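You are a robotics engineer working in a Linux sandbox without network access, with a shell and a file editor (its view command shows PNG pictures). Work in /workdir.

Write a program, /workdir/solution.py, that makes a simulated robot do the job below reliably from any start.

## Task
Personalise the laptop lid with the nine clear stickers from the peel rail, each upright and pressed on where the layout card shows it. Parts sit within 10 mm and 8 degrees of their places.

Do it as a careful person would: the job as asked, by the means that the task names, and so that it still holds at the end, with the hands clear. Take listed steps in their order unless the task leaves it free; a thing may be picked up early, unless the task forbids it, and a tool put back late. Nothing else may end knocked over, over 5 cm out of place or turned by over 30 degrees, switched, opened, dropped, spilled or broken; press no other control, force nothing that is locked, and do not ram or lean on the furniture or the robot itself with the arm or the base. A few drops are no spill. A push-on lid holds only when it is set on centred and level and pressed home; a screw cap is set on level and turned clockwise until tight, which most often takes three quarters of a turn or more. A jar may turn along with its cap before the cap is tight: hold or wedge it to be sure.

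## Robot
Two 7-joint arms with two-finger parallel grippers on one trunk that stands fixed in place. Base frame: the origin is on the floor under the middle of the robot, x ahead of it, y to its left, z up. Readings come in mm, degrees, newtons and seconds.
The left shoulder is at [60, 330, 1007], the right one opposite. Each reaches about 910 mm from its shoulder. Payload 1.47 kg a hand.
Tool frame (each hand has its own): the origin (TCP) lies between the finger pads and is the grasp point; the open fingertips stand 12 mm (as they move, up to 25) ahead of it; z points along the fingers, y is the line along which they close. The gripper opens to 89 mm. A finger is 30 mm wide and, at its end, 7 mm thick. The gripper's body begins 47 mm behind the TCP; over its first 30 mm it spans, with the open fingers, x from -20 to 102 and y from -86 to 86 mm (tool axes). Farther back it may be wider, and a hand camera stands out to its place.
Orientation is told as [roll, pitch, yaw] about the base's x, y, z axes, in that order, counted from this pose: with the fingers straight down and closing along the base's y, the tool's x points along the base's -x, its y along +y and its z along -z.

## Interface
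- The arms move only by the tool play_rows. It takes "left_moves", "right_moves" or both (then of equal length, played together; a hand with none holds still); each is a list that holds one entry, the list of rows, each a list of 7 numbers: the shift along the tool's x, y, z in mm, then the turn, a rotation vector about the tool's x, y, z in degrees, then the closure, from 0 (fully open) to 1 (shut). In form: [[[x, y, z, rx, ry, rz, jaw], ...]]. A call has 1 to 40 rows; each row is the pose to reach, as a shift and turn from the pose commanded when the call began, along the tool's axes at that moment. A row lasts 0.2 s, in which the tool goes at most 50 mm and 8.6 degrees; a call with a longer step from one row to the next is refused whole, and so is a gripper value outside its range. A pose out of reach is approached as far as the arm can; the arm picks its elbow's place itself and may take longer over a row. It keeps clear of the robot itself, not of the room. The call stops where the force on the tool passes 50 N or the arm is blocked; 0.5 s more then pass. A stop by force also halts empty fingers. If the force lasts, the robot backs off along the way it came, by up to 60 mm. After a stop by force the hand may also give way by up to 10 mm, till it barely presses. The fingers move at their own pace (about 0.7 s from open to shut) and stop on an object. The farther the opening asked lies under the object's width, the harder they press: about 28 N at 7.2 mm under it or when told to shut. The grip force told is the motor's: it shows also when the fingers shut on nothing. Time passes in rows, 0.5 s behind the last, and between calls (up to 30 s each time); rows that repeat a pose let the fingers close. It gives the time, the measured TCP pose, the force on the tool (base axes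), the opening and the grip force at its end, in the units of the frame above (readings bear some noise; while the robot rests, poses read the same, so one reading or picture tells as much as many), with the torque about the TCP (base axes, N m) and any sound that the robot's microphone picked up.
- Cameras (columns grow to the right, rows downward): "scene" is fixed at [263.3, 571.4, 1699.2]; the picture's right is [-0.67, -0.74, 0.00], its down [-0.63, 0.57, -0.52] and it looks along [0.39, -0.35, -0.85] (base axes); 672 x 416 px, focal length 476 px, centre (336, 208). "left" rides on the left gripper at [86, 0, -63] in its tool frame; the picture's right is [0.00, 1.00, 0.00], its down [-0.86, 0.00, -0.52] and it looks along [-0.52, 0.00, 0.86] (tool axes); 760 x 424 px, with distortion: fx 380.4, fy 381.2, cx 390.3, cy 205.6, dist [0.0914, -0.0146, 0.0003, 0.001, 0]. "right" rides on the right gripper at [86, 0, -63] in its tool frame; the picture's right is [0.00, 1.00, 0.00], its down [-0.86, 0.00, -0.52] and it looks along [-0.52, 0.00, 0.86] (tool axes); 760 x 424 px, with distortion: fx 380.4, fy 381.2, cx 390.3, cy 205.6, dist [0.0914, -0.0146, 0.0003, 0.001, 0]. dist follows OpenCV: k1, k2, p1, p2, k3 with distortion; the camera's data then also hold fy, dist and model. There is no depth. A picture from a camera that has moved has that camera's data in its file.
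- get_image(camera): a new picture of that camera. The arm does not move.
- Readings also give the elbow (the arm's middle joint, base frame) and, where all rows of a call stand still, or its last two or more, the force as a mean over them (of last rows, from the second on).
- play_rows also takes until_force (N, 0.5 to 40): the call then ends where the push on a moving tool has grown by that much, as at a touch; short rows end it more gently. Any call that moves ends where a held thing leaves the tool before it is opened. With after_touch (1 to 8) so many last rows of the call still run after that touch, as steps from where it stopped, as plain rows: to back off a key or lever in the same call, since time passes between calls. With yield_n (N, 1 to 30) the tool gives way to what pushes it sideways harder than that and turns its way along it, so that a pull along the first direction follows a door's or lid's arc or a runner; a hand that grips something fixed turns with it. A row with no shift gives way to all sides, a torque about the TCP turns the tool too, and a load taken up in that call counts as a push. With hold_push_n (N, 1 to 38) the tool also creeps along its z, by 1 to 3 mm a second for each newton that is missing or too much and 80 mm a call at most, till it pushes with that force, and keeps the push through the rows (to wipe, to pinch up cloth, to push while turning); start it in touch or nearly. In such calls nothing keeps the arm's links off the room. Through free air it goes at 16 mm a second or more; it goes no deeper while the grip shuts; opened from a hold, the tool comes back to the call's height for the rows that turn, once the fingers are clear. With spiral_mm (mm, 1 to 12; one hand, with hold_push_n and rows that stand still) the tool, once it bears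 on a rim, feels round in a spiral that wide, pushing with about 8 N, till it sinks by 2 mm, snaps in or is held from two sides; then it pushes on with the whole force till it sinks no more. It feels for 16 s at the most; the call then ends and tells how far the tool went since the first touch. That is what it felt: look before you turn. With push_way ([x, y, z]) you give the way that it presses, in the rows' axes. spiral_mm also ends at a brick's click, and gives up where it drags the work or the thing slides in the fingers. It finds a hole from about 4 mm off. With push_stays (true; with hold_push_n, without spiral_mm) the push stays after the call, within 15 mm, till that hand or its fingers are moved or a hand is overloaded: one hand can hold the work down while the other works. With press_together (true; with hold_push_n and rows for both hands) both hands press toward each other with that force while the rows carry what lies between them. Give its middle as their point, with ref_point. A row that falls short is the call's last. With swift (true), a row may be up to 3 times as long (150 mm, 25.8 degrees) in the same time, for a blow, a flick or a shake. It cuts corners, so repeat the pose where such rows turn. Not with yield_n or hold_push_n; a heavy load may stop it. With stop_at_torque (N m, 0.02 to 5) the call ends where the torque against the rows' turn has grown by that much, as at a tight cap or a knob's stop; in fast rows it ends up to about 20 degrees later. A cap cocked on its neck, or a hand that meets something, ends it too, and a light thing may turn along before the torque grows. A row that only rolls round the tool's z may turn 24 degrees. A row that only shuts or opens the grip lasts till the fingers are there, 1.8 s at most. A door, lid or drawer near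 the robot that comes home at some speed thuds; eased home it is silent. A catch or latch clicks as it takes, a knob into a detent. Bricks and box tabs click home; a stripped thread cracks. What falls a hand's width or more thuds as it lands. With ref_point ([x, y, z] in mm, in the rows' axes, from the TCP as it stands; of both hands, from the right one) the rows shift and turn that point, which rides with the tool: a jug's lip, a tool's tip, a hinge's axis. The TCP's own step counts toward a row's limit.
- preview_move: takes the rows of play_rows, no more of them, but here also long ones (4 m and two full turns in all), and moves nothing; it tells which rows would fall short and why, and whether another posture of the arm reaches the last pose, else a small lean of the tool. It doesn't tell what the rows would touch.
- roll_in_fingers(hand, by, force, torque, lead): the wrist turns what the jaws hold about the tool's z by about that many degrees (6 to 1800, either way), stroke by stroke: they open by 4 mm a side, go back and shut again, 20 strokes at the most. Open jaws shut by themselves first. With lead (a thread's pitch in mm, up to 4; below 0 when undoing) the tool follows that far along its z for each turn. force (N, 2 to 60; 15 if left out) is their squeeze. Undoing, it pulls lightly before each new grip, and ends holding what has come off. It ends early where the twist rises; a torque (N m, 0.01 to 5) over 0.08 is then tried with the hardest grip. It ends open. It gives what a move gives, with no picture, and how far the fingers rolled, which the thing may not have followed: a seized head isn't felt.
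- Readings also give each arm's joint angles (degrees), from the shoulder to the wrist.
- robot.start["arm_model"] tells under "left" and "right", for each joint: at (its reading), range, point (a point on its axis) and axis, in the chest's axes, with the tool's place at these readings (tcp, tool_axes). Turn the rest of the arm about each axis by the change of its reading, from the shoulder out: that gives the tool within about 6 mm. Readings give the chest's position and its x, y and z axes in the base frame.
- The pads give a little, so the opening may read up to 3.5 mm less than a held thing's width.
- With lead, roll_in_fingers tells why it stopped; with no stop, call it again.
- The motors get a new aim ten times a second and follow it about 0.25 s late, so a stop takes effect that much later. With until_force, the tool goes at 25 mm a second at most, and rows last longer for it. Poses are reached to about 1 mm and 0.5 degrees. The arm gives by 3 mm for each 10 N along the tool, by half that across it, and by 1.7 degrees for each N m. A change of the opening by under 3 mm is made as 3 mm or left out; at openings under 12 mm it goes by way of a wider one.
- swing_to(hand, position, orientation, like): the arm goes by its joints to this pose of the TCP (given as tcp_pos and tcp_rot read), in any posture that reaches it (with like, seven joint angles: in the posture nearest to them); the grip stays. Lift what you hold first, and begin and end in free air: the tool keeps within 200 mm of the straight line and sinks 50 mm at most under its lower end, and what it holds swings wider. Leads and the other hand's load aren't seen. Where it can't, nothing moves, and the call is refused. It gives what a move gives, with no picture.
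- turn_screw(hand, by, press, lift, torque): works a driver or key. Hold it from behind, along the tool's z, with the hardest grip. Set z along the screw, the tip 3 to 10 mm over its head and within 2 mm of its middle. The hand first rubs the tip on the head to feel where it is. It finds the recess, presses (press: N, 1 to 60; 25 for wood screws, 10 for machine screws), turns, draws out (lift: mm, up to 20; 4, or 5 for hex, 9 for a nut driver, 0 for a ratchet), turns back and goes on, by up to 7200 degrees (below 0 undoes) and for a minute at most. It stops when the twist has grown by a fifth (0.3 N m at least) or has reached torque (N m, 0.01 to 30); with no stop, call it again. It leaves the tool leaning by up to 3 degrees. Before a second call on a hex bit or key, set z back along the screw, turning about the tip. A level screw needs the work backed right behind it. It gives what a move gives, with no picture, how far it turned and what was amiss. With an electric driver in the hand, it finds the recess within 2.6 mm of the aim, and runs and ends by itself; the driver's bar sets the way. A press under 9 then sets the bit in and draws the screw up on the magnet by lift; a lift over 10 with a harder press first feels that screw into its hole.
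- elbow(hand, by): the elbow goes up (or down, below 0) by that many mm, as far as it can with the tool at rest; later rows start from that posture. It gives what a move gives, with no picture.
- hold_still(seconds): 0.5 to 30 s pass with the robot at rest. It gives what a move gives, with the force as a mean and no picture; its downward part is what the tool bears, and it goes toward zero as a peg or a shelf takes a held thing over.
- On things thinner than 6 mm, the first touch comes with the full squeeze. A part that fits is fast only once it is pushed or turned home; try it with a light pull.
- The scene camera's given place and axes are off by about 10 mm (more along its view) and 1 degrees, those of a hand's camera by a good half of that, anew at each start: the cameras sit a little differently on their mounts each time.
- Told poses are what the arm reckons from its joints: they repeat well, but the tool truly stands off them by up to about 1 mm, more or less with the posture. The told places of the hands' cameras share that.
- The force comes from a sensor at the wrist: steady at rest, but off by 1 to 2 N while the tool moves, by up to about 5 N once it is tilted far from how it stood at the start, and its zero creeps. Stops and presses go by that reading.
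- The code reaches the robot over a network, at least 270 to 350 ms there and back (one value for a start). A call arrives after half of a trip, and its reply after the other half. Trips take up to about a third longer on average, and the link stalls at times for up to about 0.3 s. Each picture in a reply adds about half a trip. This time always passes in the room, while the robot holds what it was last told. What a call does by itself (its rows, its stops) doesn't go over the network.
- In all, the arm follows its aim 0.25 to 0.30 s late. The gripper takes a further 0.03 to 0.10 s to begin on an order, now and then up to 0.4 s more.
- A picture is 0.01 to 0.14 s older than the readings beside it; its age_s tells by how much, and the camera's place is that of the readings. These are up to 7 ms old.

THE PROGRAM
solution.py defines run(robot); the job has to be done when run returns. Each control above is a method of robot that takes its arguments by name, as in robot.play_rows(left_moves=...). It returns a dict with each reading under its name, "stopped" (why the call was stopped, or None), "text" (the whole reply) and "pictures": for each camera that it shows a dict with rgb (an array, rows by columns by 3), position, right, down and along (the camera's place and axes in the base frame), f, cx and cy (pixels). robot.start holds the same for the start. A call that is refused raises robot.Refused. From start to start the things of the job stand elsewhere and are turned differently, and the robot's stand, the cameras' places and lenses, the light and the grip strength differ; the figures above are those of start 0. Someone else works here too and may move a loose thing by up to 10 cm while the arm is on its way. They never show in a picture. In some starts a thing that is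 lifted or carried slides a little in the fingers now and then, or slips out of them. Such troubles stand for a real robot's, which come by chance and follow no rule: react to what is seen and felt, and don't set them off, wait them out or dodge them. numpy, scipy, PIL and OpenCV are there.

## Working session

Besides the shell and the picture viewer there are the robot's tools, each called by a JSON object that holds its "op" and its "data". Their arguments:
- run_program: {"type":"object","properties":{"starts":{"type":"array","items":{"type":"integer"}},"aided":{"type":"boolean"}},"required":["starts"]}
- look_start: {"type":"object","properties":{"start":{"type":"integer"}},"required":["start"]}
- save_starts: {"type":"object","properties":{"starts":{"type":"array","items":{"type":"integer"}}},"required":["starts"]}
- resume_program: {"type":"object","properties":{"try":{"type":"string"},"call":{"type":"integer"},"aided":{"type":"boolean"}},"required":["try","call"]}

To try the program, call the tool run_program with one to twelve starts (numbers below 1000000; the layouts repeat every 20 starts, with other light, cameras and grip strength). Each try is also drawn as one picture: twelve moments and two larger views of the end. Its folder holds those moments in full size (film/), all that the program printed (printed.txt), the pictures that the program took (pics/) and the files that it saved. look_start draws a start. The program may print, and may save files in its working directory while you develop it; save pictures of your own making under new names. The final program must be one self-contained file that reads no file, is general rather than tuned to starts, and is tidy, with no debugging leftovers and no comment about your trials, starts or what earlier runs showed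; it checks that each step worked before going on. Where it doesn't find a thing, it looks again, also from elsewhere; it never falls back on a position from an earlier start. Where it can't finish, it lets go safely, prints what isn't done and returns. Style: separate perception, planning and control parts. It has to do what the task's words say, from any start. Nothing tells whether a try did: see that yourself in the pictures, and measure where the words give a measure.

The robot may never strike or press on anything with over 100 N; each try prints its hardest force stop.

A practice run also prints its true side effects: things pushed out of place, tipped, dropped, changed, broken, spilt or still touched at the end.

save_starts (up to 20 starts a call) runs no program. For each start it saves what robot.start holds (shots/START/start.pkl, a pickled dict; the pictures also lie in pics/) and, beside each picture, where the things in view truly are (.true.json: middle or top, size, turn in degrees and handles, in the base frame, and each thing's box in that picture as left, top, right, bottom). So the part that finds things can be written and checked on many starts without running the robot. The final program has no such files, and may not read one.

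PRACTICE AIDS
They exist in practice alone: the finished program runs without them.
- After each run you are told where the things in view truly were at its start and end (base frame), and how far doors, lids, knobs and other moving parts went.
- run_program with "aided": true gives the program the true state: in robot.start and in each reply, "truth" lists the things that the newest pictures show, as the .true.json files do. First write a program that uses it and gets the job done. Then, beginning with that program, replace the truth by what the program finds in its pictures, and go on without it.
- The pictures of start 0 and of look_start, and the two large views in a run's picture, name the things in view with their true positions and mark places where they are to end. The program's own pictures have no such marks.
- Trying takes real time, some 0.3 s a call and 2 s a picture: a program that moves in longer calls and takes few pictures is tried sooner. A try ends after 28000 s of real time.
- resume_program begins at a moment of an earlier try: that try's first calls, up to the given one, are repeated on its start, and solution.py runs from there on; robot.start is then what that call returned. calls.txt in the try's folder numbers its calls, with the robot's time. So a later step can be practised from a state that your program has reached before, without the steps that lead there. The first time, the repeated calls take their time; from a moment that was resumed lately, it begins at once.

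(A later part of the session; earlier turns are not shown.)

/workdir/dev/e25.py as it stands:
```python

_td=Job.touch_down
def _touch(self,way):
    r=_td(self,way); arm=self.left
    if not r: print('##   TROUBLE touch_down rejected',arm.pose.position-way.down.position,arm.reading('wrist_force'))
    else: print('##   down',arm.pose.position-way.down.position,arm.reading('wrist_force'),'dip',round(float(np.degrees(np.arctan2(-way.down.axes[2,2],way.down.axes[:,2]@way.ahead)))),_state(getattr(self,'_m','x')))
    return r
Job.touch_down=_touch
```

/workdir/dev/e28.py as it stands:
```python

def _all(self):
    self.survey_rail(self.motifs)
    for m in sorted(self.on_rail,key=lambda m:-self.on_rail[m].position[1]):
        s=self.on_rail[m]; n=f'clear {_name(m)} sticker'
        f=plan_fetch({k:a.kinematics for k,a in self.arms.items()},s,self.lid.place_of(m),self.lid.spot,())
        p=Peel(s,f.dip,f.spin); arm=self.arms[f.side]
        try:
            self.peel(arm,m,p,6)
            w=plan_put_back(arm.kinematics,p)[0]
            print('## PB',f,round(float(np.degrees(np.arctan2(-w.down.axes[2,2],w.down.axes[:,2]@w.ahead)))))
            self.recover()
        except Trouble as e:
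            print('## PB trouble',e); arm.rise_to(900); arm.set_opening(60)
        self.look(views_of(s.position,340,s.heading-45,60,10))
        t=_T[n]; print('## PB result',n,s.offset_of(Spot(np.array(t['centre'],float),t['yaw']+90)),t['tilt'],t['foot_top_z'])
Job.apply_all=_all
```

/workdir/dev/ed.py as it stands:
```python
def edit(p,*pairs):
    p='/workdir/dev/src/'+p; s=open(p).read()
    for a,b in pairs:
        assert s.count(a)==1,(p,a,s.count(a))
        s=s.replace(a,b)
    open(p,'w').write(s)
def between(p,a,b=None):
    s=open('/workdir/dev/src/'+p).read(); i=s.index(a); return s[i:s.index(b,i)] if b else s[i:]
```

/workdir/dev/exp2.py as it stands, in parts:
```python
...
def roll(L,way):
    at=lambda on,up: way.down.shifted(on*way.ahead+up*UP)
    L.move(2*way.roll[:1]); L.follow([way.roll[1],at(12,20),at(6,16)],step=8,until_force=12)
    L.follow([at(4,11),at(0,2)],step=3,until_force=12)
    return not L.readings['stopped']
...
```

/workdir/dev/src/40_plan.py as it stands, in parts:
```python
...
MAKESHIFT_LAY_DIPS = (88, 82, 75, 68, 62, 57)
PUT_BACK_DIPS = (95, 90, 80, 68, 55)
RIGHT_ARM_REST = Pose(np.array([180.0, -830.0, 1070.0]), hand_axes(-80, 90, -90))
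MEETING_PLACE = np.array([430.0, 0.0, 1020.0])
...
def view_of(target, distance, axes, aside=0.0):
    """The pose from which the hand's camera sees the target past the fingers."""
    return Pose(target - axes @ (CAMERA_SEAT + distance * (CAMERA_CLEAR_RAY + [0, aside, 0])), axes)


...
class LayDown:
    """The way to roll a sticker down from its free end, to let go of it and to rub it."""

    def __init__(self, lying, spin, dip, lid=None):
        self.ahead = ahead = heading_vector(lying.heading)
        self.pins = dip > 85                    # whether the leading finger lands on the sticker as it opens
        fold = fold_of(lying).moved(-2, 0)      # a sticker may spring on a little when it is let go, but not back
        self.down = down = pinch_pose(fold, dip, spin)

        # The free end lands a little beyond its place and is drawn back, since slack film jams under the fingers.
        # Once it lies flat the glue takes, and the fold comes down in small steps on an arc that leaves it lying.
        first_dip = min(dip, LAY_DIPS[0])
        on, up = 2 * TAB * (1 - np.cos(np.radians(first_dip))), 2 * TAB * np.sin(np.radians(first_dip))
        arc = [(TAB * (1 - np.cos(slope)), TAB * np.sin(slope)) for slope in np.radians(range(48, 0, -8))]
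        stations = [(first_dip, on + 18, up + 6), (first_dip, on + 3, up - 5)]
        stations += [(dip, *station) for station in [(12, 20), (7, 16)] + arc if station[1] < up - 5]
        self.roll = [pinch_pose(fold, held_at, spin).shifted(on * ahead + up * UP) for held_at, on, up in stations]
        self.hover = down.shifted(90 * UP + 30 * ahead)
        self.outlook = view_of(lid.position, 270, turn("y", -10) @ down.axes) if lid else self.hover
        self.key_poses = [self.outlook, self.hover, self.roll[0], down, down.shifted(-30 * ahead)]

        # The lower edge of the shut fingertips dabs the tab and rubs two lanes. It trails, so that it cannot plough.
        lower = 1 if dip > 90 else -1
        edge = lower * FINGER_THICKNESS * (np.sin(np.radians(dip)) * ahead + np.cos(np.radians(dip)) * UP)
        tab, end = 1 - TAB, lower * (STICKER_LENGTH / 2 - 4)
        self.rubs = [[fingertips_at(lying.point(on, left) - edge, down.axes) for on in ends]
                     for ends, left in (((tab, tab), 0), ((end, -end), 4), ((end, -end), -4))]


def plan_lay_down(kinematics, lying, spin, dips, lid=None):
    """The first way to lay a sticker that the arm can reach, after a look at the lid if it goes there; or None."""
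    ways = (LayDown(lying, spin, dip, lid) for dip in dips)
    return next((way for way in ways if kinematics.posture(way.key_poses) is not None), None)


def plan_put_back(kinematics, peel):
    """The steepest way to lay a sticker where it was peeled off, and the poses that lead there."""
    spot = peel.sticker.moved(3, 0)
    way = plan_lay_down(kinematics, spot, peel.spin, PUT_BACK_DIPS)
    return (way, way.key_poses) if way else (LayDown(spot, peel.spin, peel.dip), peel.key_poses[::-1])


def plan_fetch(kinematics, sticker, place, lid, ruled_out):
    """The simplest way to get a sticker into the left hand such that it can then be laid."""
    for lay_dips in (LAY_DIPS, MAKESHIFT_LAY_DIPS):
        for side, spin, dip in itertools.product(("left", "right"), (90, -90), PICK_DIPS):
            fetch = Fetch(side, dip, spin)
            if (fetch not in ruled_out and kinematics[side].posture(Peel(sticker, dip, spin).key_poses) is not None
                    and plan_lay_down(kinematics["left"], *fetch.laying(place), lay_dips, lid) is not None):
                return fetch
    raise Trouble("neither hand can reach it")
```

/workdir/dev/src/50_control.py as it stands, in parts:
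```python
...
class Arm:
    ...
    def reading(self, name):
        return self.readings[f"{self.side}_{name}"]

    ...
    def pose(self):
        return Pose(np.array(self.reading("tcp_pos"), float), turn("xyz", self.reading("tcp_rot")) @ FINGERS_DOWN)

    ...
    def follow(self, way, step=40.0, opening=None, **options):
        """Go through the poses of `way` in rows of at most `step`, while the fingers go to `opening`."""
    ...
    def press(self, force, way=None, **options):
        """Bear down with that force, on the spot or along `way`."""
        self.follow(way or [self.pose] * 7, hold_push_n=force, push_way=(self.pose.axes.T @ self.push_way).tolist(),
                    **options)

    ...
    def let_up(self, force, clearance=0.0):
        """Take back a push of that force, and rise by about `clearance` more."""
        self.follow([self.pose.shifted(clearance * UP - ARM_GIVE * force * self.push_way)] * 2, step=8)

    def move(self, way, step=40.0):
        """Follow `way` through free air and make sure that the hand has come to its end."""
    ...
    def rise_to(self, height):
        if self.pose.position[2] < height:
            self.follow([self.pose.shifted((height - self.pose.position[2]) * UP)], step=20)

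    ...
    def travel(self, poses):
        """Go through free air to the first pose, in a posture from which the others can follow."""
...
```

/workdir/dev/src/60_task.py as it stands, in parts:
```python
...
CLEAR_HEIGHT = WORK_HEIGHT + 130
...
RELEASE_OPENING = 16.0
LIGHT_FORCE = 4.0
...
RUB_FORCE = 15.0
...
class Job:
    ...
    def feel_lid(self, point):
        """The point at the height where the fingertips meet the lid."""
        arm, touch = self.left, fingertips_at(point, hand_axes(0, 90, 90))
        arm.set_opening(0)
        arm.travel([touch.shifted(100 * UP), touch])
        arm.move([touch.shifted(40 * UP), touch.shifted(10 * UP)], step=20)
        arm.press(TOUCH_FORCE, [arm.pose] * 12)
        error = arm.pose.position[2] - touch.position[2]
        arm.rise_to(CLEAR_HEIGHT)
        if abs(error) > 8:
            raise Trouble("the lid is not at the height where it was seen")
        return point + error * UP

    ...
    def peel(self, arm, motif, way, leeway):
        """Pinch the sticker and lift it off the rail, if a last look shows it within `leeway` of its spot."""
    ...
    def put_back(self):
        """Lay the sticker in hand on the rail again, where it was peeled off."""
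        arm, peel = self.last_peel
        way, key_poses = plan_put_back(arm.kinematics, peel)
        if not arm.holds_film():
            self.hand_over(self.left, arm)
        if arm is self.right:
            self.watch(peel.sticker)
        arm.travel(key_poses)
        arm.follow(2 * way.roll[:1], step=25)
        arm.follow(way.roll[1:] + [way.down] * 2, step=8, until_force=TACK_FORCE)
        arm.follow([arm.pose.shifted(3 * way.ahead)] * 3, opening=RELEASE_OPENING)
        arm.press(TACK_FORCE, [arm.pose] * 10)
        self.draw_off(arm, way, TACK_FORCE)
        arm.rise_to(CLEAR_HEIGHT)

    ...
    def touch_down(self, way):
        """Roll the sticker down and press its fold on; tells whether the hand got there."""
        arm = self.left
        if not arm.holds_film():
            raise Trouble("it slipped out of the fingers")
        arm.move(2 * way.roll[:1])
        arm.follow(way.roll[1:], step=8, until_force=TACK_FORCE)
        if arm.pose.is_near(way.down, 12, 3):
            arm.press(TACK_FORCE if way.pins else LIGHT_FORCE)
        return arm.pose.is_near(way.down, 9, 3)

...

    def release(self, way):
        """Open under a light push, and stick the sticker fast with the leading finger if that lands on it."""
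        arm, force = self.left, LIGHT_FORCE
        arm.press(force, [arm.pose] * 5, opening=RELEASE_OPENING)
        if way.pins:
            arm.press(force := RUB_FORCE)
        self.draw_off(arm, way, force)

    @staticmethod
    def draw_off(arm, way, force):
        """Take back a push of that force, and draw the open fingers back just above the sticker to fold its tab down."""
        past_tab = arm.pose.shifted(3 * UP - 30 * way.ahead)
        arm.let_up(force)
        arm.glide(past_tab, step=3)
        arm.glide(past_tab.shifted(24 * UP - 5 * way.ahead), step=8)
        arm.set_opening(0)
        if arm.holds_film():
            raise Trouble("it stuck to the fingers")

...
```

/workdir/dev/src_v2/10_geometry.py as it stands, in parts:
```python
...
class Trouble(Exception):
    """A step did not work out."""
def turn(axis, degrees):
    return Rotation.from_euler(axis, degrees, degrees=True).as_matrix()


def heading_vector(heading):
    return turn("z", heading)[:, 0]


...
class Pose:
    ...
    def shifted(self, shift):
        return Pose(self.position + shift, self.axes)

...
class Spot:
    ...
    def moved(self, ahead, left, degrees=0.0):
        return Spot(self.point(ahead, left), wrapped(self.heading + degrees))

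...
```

```bash
cd /workdir/runs; for r in 064_*; do echo == $r; grep -E 'PB|TROUBLE|STOP|CRASH' $r/printed.txt | cut -c1-150; done
```

```text
== 064_start304
## PB Fetch(side='left', dip=30, spin=90) 95
## PB result clear letter n sticker [-0.7 -0.7 -1.5] 0 [810.0, 810.0]
## PB Fetch(side='right', dip=30, spin=90) 95
## PB result clear sun sticker [8.4 1.1 0.5] 0 [810.0, 810.0]
## PB Fetch(side='left', dip=30, spin=90) 80
## PB result clear letter d sticker [ 6.6  0.8 -1.5] 0 [810.0, 810.0]
## PB Fetch(side='left', dip=30, spin=90) 80
## PB result clear letter r sticker [ 4.8 -1.  -0.5] 0 [810.0, 810.0]
## PB Fetch(side='left', dip=30, spin=90) 68
## PB result clear fir sticker [ 8.4 -0.  -0.5] 0 [810.0, 810.0]
## PB Fetch(side='left', dip=30, spin=90) 55
##   STOP call 151 play_rows stopped in row 3 (left hand): the held thing left the tool; the commanded pose is now the measured one [] clock: 348.9 le
## PB result clear letter e sticker [-5.5  0.9  0.5] 7 [807.0, 813.0]
## PB Fetch(side='left', dip=42, spin=90) 42
## PB result clear letter o sticker [-17.9  48.6  89.5] 0 [740.0, 740.0]
## PB Fetch(side='right', dip=30, spin=90) 95
## PB result clear mountain sticker [-0.8  1.2  0.5] 0 [810.0, 810.0]
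## PB Fetch(side='right', dip=30, spin=90) 95
## PB result clear letter i sticker [7.  2.  1.5] 0 [810.0, 810.0]
== 064_start315
## PB Fetch(side='left', dip=30, spin=90) 95
## PB result clear letter n sticker [ 1.6 -0.7 -0.9] 0 [810.0, 810.0]
## PB Fetch(side='right', dip=30, spin=90) 95
## PB result clear sun sticker [ 7.5 -0.1  0.1] 0 [810.0, 810.0]
## PB Fetch(side='left', dip=30, spin=90) 90
## PB result clear letter d sticker [ 6.1 -0.8  0.1] 0 [810.0, 810.0]
## PB Fetch(side='left', dip=30, spin=90) 80
## PB result clear letter r sticker [ 0.4 -0.9  0.1] 1 [810.0, 810.0]
## PB Fetch(side='right', dip=30, spin=90) 95
## PB result clear fir sticker [12.8 -1.4  0.1] 0 [810.0, 810.0]
## PB Fetch(side='left', dip=30, spin=90) 68
## PB result clear letter e sticker [-2.9 -0.8  0.1] 2 [809.0, 811.0]
## PB Fetch(side='left', dip=30, spin=90) 55
## PB result clear letter o sticker [-21.   90.2  97.1] 0 [740.0, 741.0]
## PB Fetch(side='left', dip=30, spin=90) 30
## PB result clear mountain sticker [ 1.7 -0.9  0.1] 0 [810.0, 810.0]
## PB Fetch(side='right', dip=30, spin=90) 95
## PB result clear letter i sticker [ 8.2 -0.4  0.1] 0 [810.0, 811.0]
```

```bash
cd /workdir/dev && python3 - <<'E'
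from ed import edit,between
edit('60_task.py',(between('60_task.py','        arm.follow([arm.pose.shifted(3 * way.ahead)] * 3','        arm.rise_to(CLEAR_HEIGHT)\n\n    # Placing'),
'''        arm.follow([arm.pose] * 3, opening=RELEASE_OPENING)
        self.draw_off(arm, way, 0, pin=way.dip in PUT_BACK_DIPS)
'''),
(between('60_task.py','    def release(self, way):','        past_tab = '),'''    def release(self, way):
        """Open the fingers while they bear down lightly."""
        self.left.press(LIGHT_FORCE, [self.left.pose] * 5, opening=RELEASE_OPENING)
        self.draw_off(self.left, way, LIGHT_FORCE, pin=way.dip > PINNING_DIP)

    @staticmethod
    def draw_off(arm, way, force, pin):
        """Stick the sticker fast with the leading finger, then draw back just above it to fold the tab down."""
        if pin:
            arm.press(force := RUB_FORCE)
'''),('way.pins else','way.dip > PINNING_DIP else'))
edit('40_plan.py',('peel.sticker.moved(3, 0)','peel.sticker.moved(5, 0)'),
('PUT_BACK_DIPS = (95, 90, 80, 68, 55)','PINNING_DIP = 85                        # from here on, the leading finger bears on the lid once it is open\nPUT_BACK_DIPS = (95, 90, 80, 72, 65)'),
('''        self.ahead = ahead = heading_vector(lying.heading)
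        self.pins = dip > 85                    # whether the leading finger lands on the sticker as it opens
''','''        self.dip = dip
        self.ahead = ahead = heading_vector(lying.heading)
'''))
E
sed -i 's/^        p=Peel(s,f.dip,f.spin); arm=self.arms\[f.side\]/&\n        if plan_put_back(arm.kinematics,p)[0].dip>75: continue/' e28.py
./mk2.sh spy.py e25.py e28.py
```

```text
(no output)
```

{"op": "run_program", "data": {"starts": [304,315,300,309], "aided": true}}

```text
start 304: the program ran to its end; ended at 224 s after 91 calls; force stops 0; side effects: none; picture: runs/065_start304/film.png
truly, at the start (base frame, mm): laptop middle [645.0, 185.0, 753.0], turned 90.0 degrees; clear letter n sticker middle [563.0, -40.0, 810.0], turned -98.0 degrees; clear sun sticker middle [557.0, -90.0, 810.0], turned -98.0 degrees; clear letter d sticker middle [550.0, -140.0, 810.0], turned -98.0 degrees; clear letter r sticker middle [543.0, -189.0, 810.0], turned -98.0 degrees; clear fir sticker middle [537.0, -239.0, 810.0], turned -98.0 degrees; clear letter e sticker middle [530.0, -288.0, 810.0], turned -98.0 degrees; clear letter o sticker middle [524.0, -338.0, 810.0], turned -98.0 degrees; clear mountain sticker middle [517.0, -387.0, 810.0], turned -98.0 degrees; clear letter i sticker middle [510.0, -437.0, 810.0], turned -98.0 degrees; sticker peel rail middle [574.0, -244.0, 775.0], turned -98.0 degrees; laptop lid middle [646.0, 185.0, 772.0], turned to -0.0 degrees (shut 0.0, open 100.0); motorbike sticker middle [666.0, 207.0, 778.0], turned -81.0 degrees; backing of the hello sticker middle [772.0, -310.0, 740.0], turned -77.0 degrees; clear hello sticker middle [774.0, -319.0, 740.0], turned -77.0 degrees
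truly, at the end (base frame, mm): laptop middle [645.0, 185.0, 753.0], turned 90.0 degrees; clear letter n sticker middle [563.0, -40.0, 810.0], turned -98.0 degrees; clear sun sticker middle [557.0, -90.0, 810.0], turned -98.0 degrees; clear letter d sticker middle [550.0, -140.0, 810.0], turned -98.0 degrees; clear letter r sticker middle [543.0, -189.0, 810.0], turned -98.0 degrees; clear fir sticker middle [540.0, -239.0, 810.0], turned -98.0 degrees; clear letter e sticker middle [535.0, -289.0, 810.0], turned -98.0 degrees; clear letter o sticker middle [527.0, -339.0, 811.0], turned -97.0 degrees; clear mountain sticker middle [517.0, -387.0, 810.0], turned -98.0 degrees; clear letter i sticker middle [510.0, -437.0, 810.0], turned -98.0 degrees; sticker peel rail middle [574.0, -244.0, 775.0], turned -98.0 degrees; printer power button middle [826.0, -114.0, 913.0], slid to -0.0 (shut 0.0, open 2.0); printer copy button middle [844.0, -136.0, 913.0], slid to -0.0 (shut 0.0, open 2.0)
truly, parts that move: laptop lid turns from 0 (shut) to 100 (open) degrees: -0 at the start, -0 to -0 on the way, -0 at the end; printer tray extension slides from 0 (shut) to 82 (open) mm: 0 at the start, 0 to 0 on the way, 0 at the end; printer paper flap turns from 0 (shut) to 90 (open) degrees: 90 at the start, 90 to 90 on the way, 90 at the end; printer power button slides from 0 (shut) to 2 (open) mm: -0 at the start, -0 to -0 on the way, -0 at the end; printer copy button slides from 0 (shut) to 2 (open) mm: -0 at the start, -0 to -0 on the way, -0 at the end; printer scan button slides from 0 (shut) to 2 (open) mm: -0 at the start, -0 to -0 on the way, -0 at the end; printer test button slides from 0 (shut) to 2 (open) mm: -0 at the start, -0 to -0 on the way, -0 at the end

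start 315: the program ran to its end; ended at 275 s after 108 calls; force stops 0; side effects: none; picture: runs/065_start315/film.png
truly, at the start (base frame, mm): laptop middle [695.0, 335.0, 753.0], turned 90.0 degrees; clear letter n sticker middle [612.0, 49.0, 810.0], turned -97.0 degrees; clear sun sticker middle [606.0, -1.0, 810.0], turned -97.0 degrees; clear letter d sticker middle [600.0, -51.0, 810.0], turned -97.0 degrees; clear letter r sticker middle [594.0, -100.0, 810.0], turned -97.0 degrees; clear fir sticker middle [587.0, -150.0, 810.0], turned -97.0 degrees; clear letter e sticker middle [581.0, -199.0, 810.0], turned -97.0 degrees; clear letter o sticker middle [575.0, -249.0, 810.0], turned -97.0 degrees; clear mountain sticker middle [569.0, -299.0, 810.0], turned -97.0 degrees; clear letter i sticker middle [563.0, -348.0, 810.0], turned -97.0 degrees; sticker peel rail middle [625.0, -155.0, 775.0], turned -97.0 degrees; laptop lid middle [696.0, 335.0, 772.0], turned to -0.0 degrees (shut 0.0, open 100.0); motorbike sticker middle [716.0, 357.0, 778.0], turned -81.0 degrees; backing of the explore sticker middle [812.0, -322.0, 740.0], turned -97.0 degrees; clear explore sticker middle [811.0, -331.0, 740.0], turned -97.0 degrees; backing of the hello sticker middle [822.0, -160.0, 740.0], turned -77.0 degrees
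truly, at the end (base frame, mm): laptop middle [695.0, 335.0, 753.0], turned 90.0 degrees; clear letter n sticker middle [612.0, 49.0, 810.0], turned -97.0 degrees; clear sun sticker middle [606.0, -1.0, 810.0], turned -97.0 degrees; clear letter d sticker middle [600.0, -51.0, 810.0], turned -97.0 degrees; clear letter r sticker middle [594.0, -100.0, 810.0], turned -97.0 degrees; clear fir sticker middle [587.0, -150.0, 810.0], turned -97.0 degrees; clear letter e sticker middle [587.0, -199.0, 810.0], turned -97.0 degrees; clear letter o sticker middle [579.0, -249.0, 811.0], turned -97.0 degrees; clear mountain sticker middle [572.0, -299.0, 810.0], turned -97.0 degrees; clear letter i sticker middle [565.0, -347.0, 812.0], turned -97.0 degrees; sticker peel rail middle [625.0, -155.0, 775.0], turned -97.0 degrees
truly, parts that move: laptop lid turns from 0 (shut) to 100 (open) degrees: -0 at the start, -0 to -0 on the way, -0 at the end; printer tray extension slides from 0 (shut) to 82 (open) mm: 0 at the start, 0 to 0 on the way, 0 at the end; printer paper flap turns from 0 (shut) to 90 (open) degrees: 90 at the start, 90 to 90 on the way, 90 at the end; printer power button slides from 0 (shut) to 2 (open) mm: -0 at the start, -0 to -0 on the way, -0 at the end; printer copy button slides from 0 (shut) to 2 (open) mm: -0 at the start, -0 to -0 on the way, -0 at the end; printer scan button slides from 0 (shut) to 2 (open) mm: -0 at the start, -0 to -0 on the way, -0 at the end; printer test button slides from 0 (shut) to 2 (open) mm: -0 at the start, -0 to -0 on the way, -0 at the end

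start 300: the program ran to its end; ended at 263 s after 110 calls; force stops 0; side effects: none; picture: runs/065_start300/film.png
truly, at the start (base frame, mm): laptop middle [645.0, 335.0, 753.0], turned 90.0 degrees; clear letter n sticker middle [603.0, 90.0, 810.0], turned -93.0 degrees; clear sun sticker middle [600.0, 41.0, 810.0], turned -93.0 degrees; clear letter d sticker middle [597.0, -9.0, 810.0], turned -93.0 degrees; clear letter r sticker middle [594.0, -59.0, 810.0], turned -93.0 degrees; clear fir sticker middle [591.0, -109.0, 810.0], turned -93.0 degrees; clear letter e sticker middle [588.0, -159.0, 810.0], turned -93.0 degrees; clear letter o sticker middle [585.0, -209.0, 810.0], turned -93.0 degrees; clear mountain sticker middle [582.0, -259.0, 810.0], turned -93.0 degrees; clear letter i sticker middle [579.0, -309.0, 810.0], turned -93.0 degrees; sticker peel rail middle [628.0, -111.0, 775.0], turned -93.0 degrees; backing of the hello sticker middle [772.0, -160.0, 740.0], turned -77.0 degrees
truly, at the end (base frame, mm): laptop middle [645.0, 335.0, 753.0], turned 90.0 degrees; clear letter n sticker middle [603.0, 90.0, 810.0], turned -93.0 degrees; clear sun sticker middle [600.0, 41.0, 810.0], turned -93.0 degrees; clear letter d sticker middle [597.0, -9.0, 810.0], turned -93.0 degrees; clear letter r sticker middle [594.0, -59.0, 810.0], turned -93.0 degrees; clear fir sticker middle [591.0, -109.0, 810.0], turned -93.0 degrees; clear letter e sticker middle [593.0, -157.0, 810.0], turned -94.0 degrees; clear letter o sticker middle [588.0, -210.0, 810.0], turned -94.0 degrees; clear mountain sticker middle [584.0, -261.0, 810.0], turned -94.0 degrees; clear letter i sticker middle [583.0, -309.0, 810.0], turned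 -93.0 degrees; sticker peel rail middle [628.0, -111.0, 775.0], turned -93.0 degrees; backing of the hello sticker middle [772.0, -160.0, 740.0], turned -77.0 degrees; clear hello sticker middle [774.0, -169.0, 740.0], turned -77.0 degrees; backing of the explore sticker middle [762.0, -322.0, 740.0], turned -97.0 degrees; clear explore sticker middle [761.0, -331.0, 740.0], turned -97.0 degrees
truly, parts that move: laptop lid turns from 0 (shut) to 100 (open) degrees: -0 at the start, -0 to -0 on the way, -0 at the end; printer power button slides from 0 (shut) to 2 (open) mm: -0 at the start, -0 to -0 on the way, -0 at the end; printer tray extension slides from 0 (shut) to 82 (open) mm: 0 at the start, 0 to 0 on the way, 0 at the end; printer paper flap turns from 0 (shut) to 90 (open) degrees: 90 at the start, 90 to 90 on the way, 90 at the end; printer copy button slides from 0 (shut) to 2 (open) mm: -0 at the start, -0 to -0 on the way, -0 at the end; printer scan button slides from 0 (shut) to 2 (open) mm: -0 at the start, -0 to -0 on the way, -0 at the end; printer test button slides from 0 (shut) to 2 (open) mm: -0 at the start, -0 to -0 on the way, -0 at the end; printer stop button slides from 0 (shut) to 2 (open) mm: -0 at the start, -0 to -0 on the way, -0 at the end

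start 309: the program ran to its end; ended at 253 s after 109 calls; force stops 0; side effects: none; picture: runs/065_start309/film.png
truly, at the start (base frame, mm): laptop middle [596.0, 273.0, 753.0], turned -89.0 degrees; clear letter n sticker middle [578.0, -8.0, 810.0], turned -100.0 degrees; clear sun sticker middle [569.0, -57.0, 810.0], turned -100.0 degrees; clear letter d sticker middle [561.0, -107.0, 810.0], turned -100.0 degrees; clear letter r sticker middle [552.0, -156.0, 810.0], turned -100.0 degrees; clear fir sticker middle [544.0, -205.0, 810.0], turned -100.0 degrees; clear letter e sticker middle [535.0, -255.0, 810.0], turned -100.0 degrees; clear letter o sticker middle [527.0, -304.0, 810.0], turned -100.0 degrees; clear mountain sticker middle [518.0, -353.0, 810.0], turned -100.0 degrees; clear letter i sticker middle [510.0, -402.0, 810.0], turned -100.0 degrees; sticker peel rail middle [581.0, -212.0, 775.0], turned -100.0 degrees; motorbike sticker middle [576.0, 250.0, 778.0], turned 100.0 degrees; laptop lid middle [595.0, 273.0, 772.0], turned to -0.0 degrees (shut 0.0, open 100.0)
truly, at the end (base frame, mm): laptop middle [596.0, 273.0, 753.0], turned -89.0 degrees; clear letter n sticker middle [578.0, -8.0, 810.0], turned -100.0 degrees; clear sun sticker middle [569.0, -57.0, 810.0], turned -100.0 degrees; clear letter d sticker middle [561.0, -107.0, 810.0], turned -100.0 degrees; clear letter r sticker middle [552.0, -156.0, 810.0], turned -100.0 degrees; clear fir sticker middle [538.0, -205.0, 764.0], turned -100.0 degrees; clear letter e sticker middle [542.0, -255.0, 810.0], turned -100.0 degrees; clear letter o sticker middle [528.0, -304.0, 810.0], turned -100.0 degrees; clear mountain sticker middle [521.0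, -354.0, 812.0], turned -100.0 degrees; clear letter i sticker middle [510.0, -402.0, 810.0], turned -100.0 degrees; sticker peel rail middle [581.0, -212.0, 775.0], turned -100.0 degrees; backing of the hello sticker middle [772.0, -210.0, 740.0], turned -77.0 degrees; clear hello sticker middle [774.0, -219.0, 740.0], turned -77.0 degrees
truly, parts that move: laptop lid turns from 0 (shut) to 100 (open) degrees: -0 at the start, -0 to -0 on the way, -0 at the end; printer tray extension slides from 0 (shut) to 82 (open) mm: 0 at the start, 0 to 0 on the way, 0 at the end; printer paper flap turns from 0 (shut) to 90 (open) degrees: 90 at the start, 90 to 90 on the way, 90 at the end; printer power button slides from 0 (shut) to 2 (open) mm: -0 at the start, -0 to -0 on the way, -0 at the end; printer copy button slides from 0 (shut) to 2 (open) mm: -0 at the start, -0 to -0 on the way, -0 at the end; printer scan button slides from 0 (shut) to 2 (open) mm: -0 at the start, -0 to -0 on the way, -0 at the end; printer test button slides from 0 (shut) to 2 (open) mm: -0 at the start, -0 to -0 on the way, -0 at the end
```

```bash
cd /workdir/runs; for r in 065_*; do echo == $r; grep -E 'PB|TROUBLE|STOP|CRASH' $r/printed.txt | cut -c1-150; done
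```

```text
== 065_start300
## PB Fetch(side='left', dip=30, spin=90) 72
##   STOP call 48 play_rows stopped in row 3 (left hand): the held thing left the tool; the commanded pose is now the measured one [] clock: 130.4 lef
## PB result clear letter e sticker [ 2.8  1.  -0.8] 0 [810.0, 810.0]
## PB Fetch(side='left', dip=30, spin=90) 65
##   STOP call 67 play_rows stopped in row 3 (left hand): the held thing left the tool; the commanded pose is now the measured one [] clock: 172.4 lef
## PB result clear letter o sticker [ 1.4 -2.5 -0.8] 0 [810.0, 810.0]
## PB Fetch(side='left', dip=30, spin=90) 30
## PB result clear mountain sticker [-0.1 -3.6 -0.8] 0 [810.0, 810.0]
## PB Fetch(side='left', dip=30, spin=90) 30
## PB result clear letter i sticker [ 1.5 -1.5  0.2] 0 [810.0, 810.0]
== 065_start304
## PB Fetch(side='left', dip=30, spin=90) 72
##   STOP call 48 play_rows stopped in row 3 (left hand): the held thing left the tool; the commanded pose is now the measured one [] clock: 133.0 lef
## PB result clear fir sticker [ 2.1  0.3 -0.5] 0 [810.0, 810.0]
## PB Fetch(side='left', dip=30, spin=90) 30
## PB result clear letter e sticker [ 3.6  0.1 -0.5] 0 [810.0, 810.0]
## PB Fetch(side='left', dip=42, spin=90) 42
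## PB result clear letter o sticker [ 2.5 -0.8  0.5] 0 [810.0, 811.0]
== 065_start309
## PB Fetch(side='left', dip=30, spin=90) 72
## PB result clear fir sticker [-6.9 -0.9 -0.2] 68 [740.0, 788.0]
## PB Fetch(side='left', dip=30, spin=90) 65
## PB result clear letter e sticker [ 5.5  0.5 -0.2] 0 [810.0, 810.0]
## PB Fetch(side='left', dip=30, spin=90) 30
## PB result clear letter o sticker [ 0.1 -0.4 -0.2] 0 [810.0, 811.0]
## PB Fetch(side='left', dip=42, spin=90) 42
## PB result clear mountain sticker [ 1.8 -1.  -0.2] 4 [810.0, 814.0]
== 065_start315
## PB Fetch(side='left', dip=30, spin=90) 72
## PB result clear letter e sticker [5.4 0.7 0.2] 0 [810.0, 810.0]
## PB Fetch(side='left', dip=30, spin=90) 30
## PB result clear letter o sticker [ 3.8 -0.5  0.2] 0 [810.0, 811.0]
## PB Fetch(side='left', dip=30, spin=90) 30
## PB result clear mountain sticker [ 3.1 -0.8  0.2] 0 [810.0, 810.0]
## PB Fetch(side='left', dip=42, spin=90) 42
## PB result clear letter i sticker [2.3 0.9 0.2] 3 [810.0, 814.0]
```

```bash
cd /workdir/dev && python3 - <<'E'
from ed import edit,between
edit('60_task.py',('        way, key_poses = plan_put_back(arm.kinematics, peel)\n','        way = LayDown(peel.sticker.moved(5, 0), peel.spin, peel.dip)\n'),
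('arm.travel(key_poses)','arm.travel(peel.key_poses[::-1])'),
('self.draw_off(arm, way, 0, pin=way.dip in PUT_BACK_DIPS)','self.draw_off(arm, way)'),
(between('60_task.py','    def release(self, way):','        past_tab = '),'''    def release(self, way):
        """Open under a light push, and stick the sticker fast with the leading finger if that lands on it."""
        arm, force = self.left, LIGHT_FORCE
        arm.press(force, [arm.pose] * 5, opening=RELEASE_OPENING)
        if way.pins:
            arm.press(force := RUB_FORCE)
        self.draw_off(arm, way, force)

    @staticmethod
    def draw_off(arm, way, force=0.0):
        """Take back a push, and draw the open fingers back just above the sticker to fold its tab down."""
'''),('way.dip > PINNING_DIP else','way.pins else'))
edit('40_plan.py',(between('40_plan.py','def plan_put_back(','def plan_fetch('),''),
(between('40_plan.py','PINNING_DIP =','RIGHT_ARM_REST ='),''),
('''        self.dip = dip
        self.ahead = ahead = heading_vector(lying.heading)
''','''        self.ahead = ahead = heading_vector(lying.heading)
        self.pins = dip > 85                    # whether the leading finger lands on the sticker as it opens
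'''),
('''        self.outlook = view_of(lid.position, 270, turn("y", -10) @ down.axes) if lid else self.hover
        self.key_poses = [self.outlook, self.hover, self.roll[0], down, down.shifted(-30 * ahead)]
''','''        self.outlook = view_of(lid.position, 270, turn("y", -10) @ down.axes)
        self.key_poses = [self.outlook, self.hover, self.roll[0], down, down.shifted(-30 * ahead)]
'''),
('def __init__(self, lying, spin, dip, lid=None):','def __init__(self, lying, spin, dip, lid):'),
('''def plan_lay_down(kinematics, lying, spin, dips, lid=None):
    """The first way to lay a sticker that the arm can reach, after a look at the lid if it goes there; or None."""''',
'''def plan_lay_down(kinematics, lying, spin, dips, lid):
    """The first way to look at the lid and lay a sticker on it that the arm can reach, or None."""'''))
edit('60_task.py',('peel.spin, peel.dip)','peel.spin, peel.dip, self.lid.spot)'))
E
cat > e29.py <<'E'

_tdn=Job.touch_down; _once=set()
def _t(self,way):
    r=_tdn(self,way)
    if self._m not in _once:
        _once.add(self._m); arm=self.left
        arm.let_up(np.linalg.norm(arm.reading("wrist_force")))
        arm.move([pose for pose in way.roll[::-1] if pose.position[2] > arm.pose.position[2]] + [way.hover])
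        raise Trouble('forced')
    return r
Job.touch_down=_t
E
./mk2.sh spy.py e25.py e29.py
```

```text
(no output)
```

{"op": "run_program", "data": {"starts": [304,315], "aided": true}}

```text
start 304: the program ran to its end; ended at 475 s after 191 calls; force stops 1, the hardest at 57 N; side effects: cut mountain is still touched; picture: runs/066_start304/film.png
truly, at the start (base frame, mm): laptop middle [645.0, 185.0, 753.0], turned 90.0 degrees; clear letter n sticker middle [563.0, -40.0, 810.0], turned -98.0 degrees; clear sun sticker middle [557.0, -90.0, 810.0], turned -98.0 degrees; clear letter d sticker middle [550.0, -140.0, 810.0], turned -98.0 degrees; clear letter r sticker middle [543.0, -189.0, 810.0], turned -98.0 degrees; clear fir sticker middle [537.0, -239.0, 810.0], turned -98.0 degrees; clear letter e sticker middle [530.0, -288.0, 810.0], turned -98.0 degrees; clear letter o sticker middle [524.0, -338.0, 810.0], turned -98.0 degrees; clear mountain sticker middle [517.0, -387.0, 810.0], turned -98.0 degrees; clear letter i sticker middle [510.0, -437.0, 810.0], turned -98.0 degrees; sticker peel rail middle [574.0, -244.0, 775.0], turned -98.0 degrees; laptop lid middle [646.0, 185.0, 772.0], turned to -0.0 degrees (shut 0.0, open 100.0); motorbike sticker middle [666.0, 207.0, 778.0], turned -81.0 degrees; backing of the hello sticker middle [772.0, -310.0, 740.0], turned -77.0 degrees; clear hello sticker middle [774.0, -319.0, 740.0], turned -77.0 degrees
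truly, at the end (base frame, mm): laptop middle [645.0, 185.0, 753.0], turned 90.0 degrees; clear letter n sticker middle [563.0, -40.0, 810.0], turned -98.0 degrees; clear sun sticker middle [715.0, 70.0, 778.0], turned -90.0 degrees; clear letter d sticker middle [550.0, -140.0, 810.0], turned -98.0 degrees; clear letter r sticker middle [543.0, -189.0, 810.0], turned -98.0 degrees; clear fir sticker middle [536.0, -239.0, 810.0], turned -98.0 degrees; clear letter e sticker middle [530.0, -288.0, 810.0], turned -98.0 degrees; clear letter o sticker middle [523.0, -338.0, 810.0], turned -98.0 degrees; clear mountain sticker middle [443.0, -29.0, 1017.0], turned 92.0 degrees; motorbike sticker middle [666.0, 207.0, 778.0], turned -81.0 degrees; laptop lid middle [646.0, 185.0, 772.0], turned to -0.0 degrees (shut 0.0, open 100.0); sticker peel rail middle [574.0, -244.0, 775.0], turned -98.0 degrees; printer power button middle [826.0, -114.0, 913.0], slid to -0.0 (shut 0.0, open 2.0); layout card middle [909.0, 288.0, 829.0], turned -88.0 degrees; printer copy button middle [844.0, -136.0, 913.0], slid to -0.0 (shut 0.0, open 2.0); backing paper scrap middle [861.0, 107.0, 740.0], its own corners [[813.0, 99.0, 740.0], [833.0, 77.0, 740.0], [866.0, 71.0, 740.0], [877.0, 149.0, 740.0]], 100% lying open
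truly, parts that move: laptop lid turns from 0 (shut) to 100 (open) degrees: -0 at the start, -0 to -0 on the way, -0 at the end; printer tray extension slides from 0 (shut) to 82 (open) mm: 0 at the start, 0 to 0 on the way, 0 at the end; printer paper flap turns from 0 (shut) to 90 (open) degrees: 90 at the start, 90 to 90 on the way, 90 at the end; printer power button slides from 0 (shut) to 2 (open) mm: -0 at the start, -0 to -0 on the way, -0 at the end; printer copy button slides from 0 (shut) to 2 (open) mm: -0 at the start, -0 to -0 on the way, -0 at the end; printer scan button slides from 0 (shut) to 2 (open) mm: -0 at the start, -0 to -0 on the way, -0 at the end; printer test button slides from 0 (shut) to 2 (open) mm: -0 at the start, -0 to -0 on the way, -0 at the end

start 315: the program ran to its end; ended at 1250 s after 531 calls; force stops 1, the hardest at 50 N; side effects: cut i is still touched; picture: runs/066_start315/film.png
truly, at the start (base frame, mm): laptop middle [695.0, 335.0, 753.0], turned 90.0 degrees; clear letter n sticker middle [612.0, 49.0, 810.0], turned -97.0 degrees; clear sun sticker middle [606.0, -1.0, 810.0], turned -97.0 degrees; clear letter d sticker middle [600.0, -51.0, 810.0], turned -97.0 degrees; clear letter r sticker middle [594.0, -100.0, 810.0], turned -97.0 degrees; clear fir sticker middle [587.0, -150.0, 810.0], turned -97.0 degrees; clear letter e sticker middle [581.0, -199.0, 810.0], turned -97.0 degrees; clear letter o sticker middle [575.0, -249.0, 810.0], turned -97.0 degrees; clear mountain sticker middle [569.0, -299.0, 810.0], turned -97.0 degrees; clear letter i sticker middle [563.0, -348.0, 810.0], turned -97.0 degrees; sticker peel rail middle [625.0, -155.0, 775.0], turned -97.0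 degrees; laptop lid middle [696.0, 335.0, 772.0], turned to -0.0 degrees (shut 0.0, open 100.0); motorbike sticker middle [716.0, 357.0, 778.0], turned -81.0 degrees; backing of the explore sticker middle [812.0, -322.0, 740.0], turned -97.0 degrees; clear explore sticker middle [811.0, -331.0, 740.0], turned -97.0 degrees; backing of the hello sticker middle [822.0, -160.0, 740.0], turned -77.0 degrees
truly, at the end (base frame, mm): laptop middle [695.0, 335.0, 753.0], turned 90.0 degrees; clear letter n sticker middle [614.0, 208.0, 778.0], turned -90.0 degrees; clear sun sticker middle [767.0, 220.0, 778.0], turned -90.0 degrees; clear letter d sticker middle [599.0, -51.0, 810.0], turned -97.0 degrees; clear letter r sticker middle [615.0, 464.0, 778.0], turned -90.0 degrees; clear fir sticker middle [729.0, 473.0, 778.0], turned -90.0 degrees; clear mountain sticker middle [698.0, 220.0, 778.0], turned -90.0 degrees; clear letter i sticker middle [431.0, 0.0, 1021.0], turned 90.0 degrees; sticker peel rail middle [624.0, -154.0, 775.0], turned -97.0 degrees; motorbike sticker middle [716.0, 357.0, 778.0], turned -81.0 degrees; laptop lid middle [696.0, 335.0, 772.0], turned to -0.0 degrees (shut 0.0, open 100.0); layout card middle [917.0, 446.0, 829.0], turned -91.0 degrees
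truly, parts that move: laptop lid turns from 0 (shut) to 100 (open) degrees: -0 at the start, -0 to -0 on the way, -0 at the end; printer tray extension slides from 0 (shut) to 82 (open) mm: 0 at the start, 0 to 0 on the way, 0 at the end; printer paper flap turns from 0 (shut) to 90 (open) degrees: 90 at the start, 90 to 90 on the way, 90 at the end; printer power button slides from 0 (shut) to 2 (open) mm: -0 at the start, -0 to -0 on the way, -0 at the end; printer copy button slides from 0 (shut) to 2 (open) mm: -0 at the start, -0 to -0 on the way, -0 at the end; printer scan button slides from 0 (shut) to 2 (open) mm: -0 at the start, -0 to -0 on the way, -0 at the end; printer test button slides from 0 (shut) to 2 (open) mm: -0 at the start, -0 to -0 on the way, -0 at the end
```

```bash
cd /workdir/runs; for r in 066_*; do echo == $r; grep -E 'put_back|TROUBLE|STOP|CRASH|END|one:' $r/printed.txt | grep -v forced | cut -c1-150; done
```

```text
== 066_start304
## put_back call 82 t 216.6 w 88.3 0.0 [sun: off [-152.2 -157.1   -7. ] tilt 0 z [810.0, 810.0]]
##   STOP call 183 play_rows stopped in row 5 (right hand): the force on the tool passed its limit at 57 N (the readings are from after the stop) (han
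##   TROUBLE in put_back the left hand did not reach its pose
## put_back call 183 t 470.6 w 89.0 0.3 [mountain: off [-212.   -99.1 -177. ] tilt 91 z [996.0, 1039.0]]
Not done: the sticker for -30 mm across and -99 mm up from the lid's print was not put on; the sticker for -72 mm across and -98 mm up from the lid's 
## END [fir: off [-140.4 -559.4   -8. ] tilt 0 z [810.0, 810.0]]
## END [sun: off [-0.2  0.9  0. ] tilt 0 z [777.0, 778.0]]
## END [mountain: off [-209.   -98.1 -178. ] tilt 91 z [995.0, 1038.0]]
## END [letter r: off [ -23.  -500.8   -8. ] tilt 0 z [810.0, 810.0]]
## END [letter i: off [ -56.  -706.5   -8. ] tilt 0 z [810.0, 810.0]]
## END [letter d: off [ -16. -367.   -8.] tilt 0 z [810.0, 810.0]]
## END [letter e: off [ -36. -472.   -8.] tilt 0 z [810.0, 810.0]]
## END [letter o: off [ -43.  -438.7   -8. ] tilt 0 z [810.0, 810.0]]
## END [letter n: off [ -3.  -97.5  -8. ] tilt 0 z [810.0, 810.0]]
== 066_start315
## put_back call 82 t 225.4 w 88.7 0.0 [sun: off [-155.2 -219.1   -7. ] tilt 1 z [810.0, 811.0]]
##   STOP call 123 play_rows stopped in row 4 (left hand): the held thing left the tool; the commanded pose is now the measured one [] clock: 333.6 le
## put_back call 192 t 495.9 w 88.7 0.0 [fir: off [-134.4 -620.4   -7. ] tilt 0 z [810.0, 810.0]]
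## put_back call 279 t 699.6 w 0.0 38.1 [mountain: off [-128.  -518.1   -7. ] tilt 0 z [810.0, 810.0]]
## put_back call 354 t 867.0 w 0.0 38.1 [letter r: off [ -19.  -560.8   -7. ] tilt 0 z [810.0, 810.0]]
## put_back call 428 t 1028.3 w 0.0 38.1 [letter n: off [  -2.  -158.5   -7. ] tilt 0 z [810.0, 810.0]]
##   STOP call 516 play_rows stopped in row 5 (right hand): the force on the tool passed its limit at 50 N (the readings are from after the stop) (han
##   TROUBLE in put_back the left hand did not reach its pose
## put_back call 516 t 1241.3 w 88.4 0.3 [letter i: off [-185.  -420.5 -180. ] tilt 90 z [999.0, 1042.0]]
Not done: the sticker for -63 mm across and -98 mm up from the lid's print was not put on; the sticker for -22 mm across and -98 mm up from the lid's 
## END [fir: off [2.6 2.6 0. ] tilt 0 z [777.0, 778.0]]
## END [sun: off [1.8 0.9 0. ] tilt 0 z [777.0, 778.0]]
## END [mountain: off [-4.   0.9  0. ] tilt 0 z [777.0, 778.0]]
## END [letter r: off [-1.   2.2  0. ] tilt 0 z [777.0, 778.0]]
## END [letter i: off [-185.  -419.5 -180. ] tilt 90 z [1000.0, 1043.0]]
## END [letter d: off [ -17. -428.   -7.] tilt 0 z [810.0, 810.0]]
## END [letter e: off [ -35. -534.   -7.] tilt 0 z [810.0, 810.0]]
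## END [letter o: off [ -42.  -499.7   -7. ] tilt 0 z [810.0, 810.0]]
## END [letter n: off [-2.   0.5  0. ] tilt 0 z [777.0, 778.0]]
```

```bash
cd /workdir/runs; grep -B12 -A3 'STOP call 183' 066_start304/printed.txt | cut -c1-260; sed -n 170,185p 066_start304/calls.txt;  grep -B8 -A3 'STOP call 516' 066_start315/printed.txt | cut -c1-260; sed -n 505,518p 066_start315/calls.txt; ls 066_start304 066_start304/film
```

```text
##   see peel mountain 0.99 [1.1 0.5 0. ]
## peel call 151 t 389.6 w 89.0 0.3 [mountain: off [-146.  -455.1   -7. ] tilt 31 z [909.0, 936.0]]
## hand_over call 159 t 413.5 w 0.3 38.1 [mountain: off [-223.   -68.1 -178. ] tilt 90 z [997.0, 1040.0]]
##   Fetch(side='right', dip=30, spin=90)
##   down [-0.3 -0.3 -0.5] [1.3, -0.2, 11.7] dip 95 [mountain: off [-9.   2.9 -1. ] tilt 0 z [777.0, 795.0]]
##   TROUBLE in lay forced
## lay call 169 t 436.8 w 0.3 38.1 [mountain: off [-21.    2.9   0. ] tilt 95 z [834.0, 887.0]]
Setback with the sticker for +128 mm across and -15 mm up from the lid's print: forced.
## hand_over call 179 t 459.6 w 38.1 0.3 [mountain: off [-222.   -69.1 -179. ] tilt 90 z [997.0, 1039.0]]
##   REFUSED call 180 swing_to left [ 55.  27.  -8.  85.  28.  46. 140.] it found no way there; nothing moved
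##   REFUSED call 181 swing_to left [ 55.  27.  -8.  85.  28.  46. 140.] it found no way there; nothing moved
##   REFUSED call 182 swing_to left [ 55.  27.  -8.  85.  28.  46. 140.] it found no way there; nothing moved
##   STOP call 183 play_rows stopped in row 5 (right hand): the force on the tool passed its limit at 57 N (the readings are from after the stop) (hand on the other arm); the commanded pose is now the measured one [] clock: 470.6 left_tcp_pos: [521.5, -106.0, 
##   TROUBLE in put_back the left hand did not reach its pose
## put_back call 183 t 470.6 w 89.0 0.3 [mountain: off [-212.   -99.1 -177. ] tilt 91 z [996.0, 1039.0]]
Cannot go on: the left hand did not reach its pose.
170 438.3 s play_rows
171 442.1 s swing_to
172 444.5 s swing_to
173 446.6 s play_rows
174 450.3 s play_rows
175 451.6 s play_rows
176 453.1 s play_rows
177 454.4 s play_rows
178 458.3 s play_rows
179 459.6 s play_rows
180 461.1 s play_rows
181 465.7 s swing_to
182 468.5 s swing_to
183 470.6 s play_rows
184 473.6 s swing_to
185 474.0 s get_image
##   down [-0.9 -0.5 -0.4] [-0.8, -0.4, 12.4] dip 95 [letter i: off [-7.  -0.5  0. ] tilt 0 z [777.0, 795.0]]
##   TROUBLE in lay forced
## lay call 503 t 1209.1 w 0.3 38.1 [letter i: off [-18.   -0.5   0. ] tilt 96 z [833.0, 885.0]]
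Setback with the sticker for -63 mm across and -98 mm up from the lid's print: forced.
## hand_over call 512 t 1230.0 w 38.1 0.3 [letter i: off [-186.  -418.5 -180. ] tilt 90 z [1000.0, 1043.0]]
##   REFUSED call 513 swing_to left [ 47.  28.  -6.  83.  29.  49. 135.] it found no way there; nothing moved
##   REFUSED call 514 swing_to left [ 47.  28.  -6.  83.  29.  49. 135.] it found no way there; nothing moved
##   REFUSED call 515 swing_to left [ 47.  28.  -6.  83.  29.  49. 135.] it found no way there; nothing moved
##   STOP call 516 play_rows stopped in row 5 (right hand): the force on the tool passed its limit at 50 N (the readings are from after the stop) (hand on the other arm); the commanded pose is now the measured one [] clock: 1241.3 left_tcp_pos: [538.7, -88.4, 
##   TROUBLE in put_back the left hand did not reach its pose
## put_back call 516 t 1241.3 w 88.4 0.3 [letter i: off [-185.  -420.5 -180. ] tilt 90 z [999.0, 1042.0]]
Cannot go on: the left hand did not reach its pose.
505 1213.4 s swing_to
506 1216.7 s swing_to
507 1218.8 s play_rows
508 1221.7 s play_rows
509 1223.2 s play_rows
510 1224.8 s play_rows
511 1228.7 s play_rows
512 1230.0 s play_rows
513 1231.9 s play_rows
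514 1236.5 s swing_to
515 1239.3 s swing_to
516 1241.3 s play_rows
517 1244.5 s swing_to
518 1244.8 s get_image
066_start304:
calls.txt
film
film.png
pics
printed.txt
solution.py
state.pkl

066_start304/film:
00_0s.png
01_28s.png
02_47s.png
03_77s.png
04_108s.png
05_134s.png
06_159s.png
07_206s.png
08_263s.png
09_330s.png
10_386s.png
11_475s.png
```

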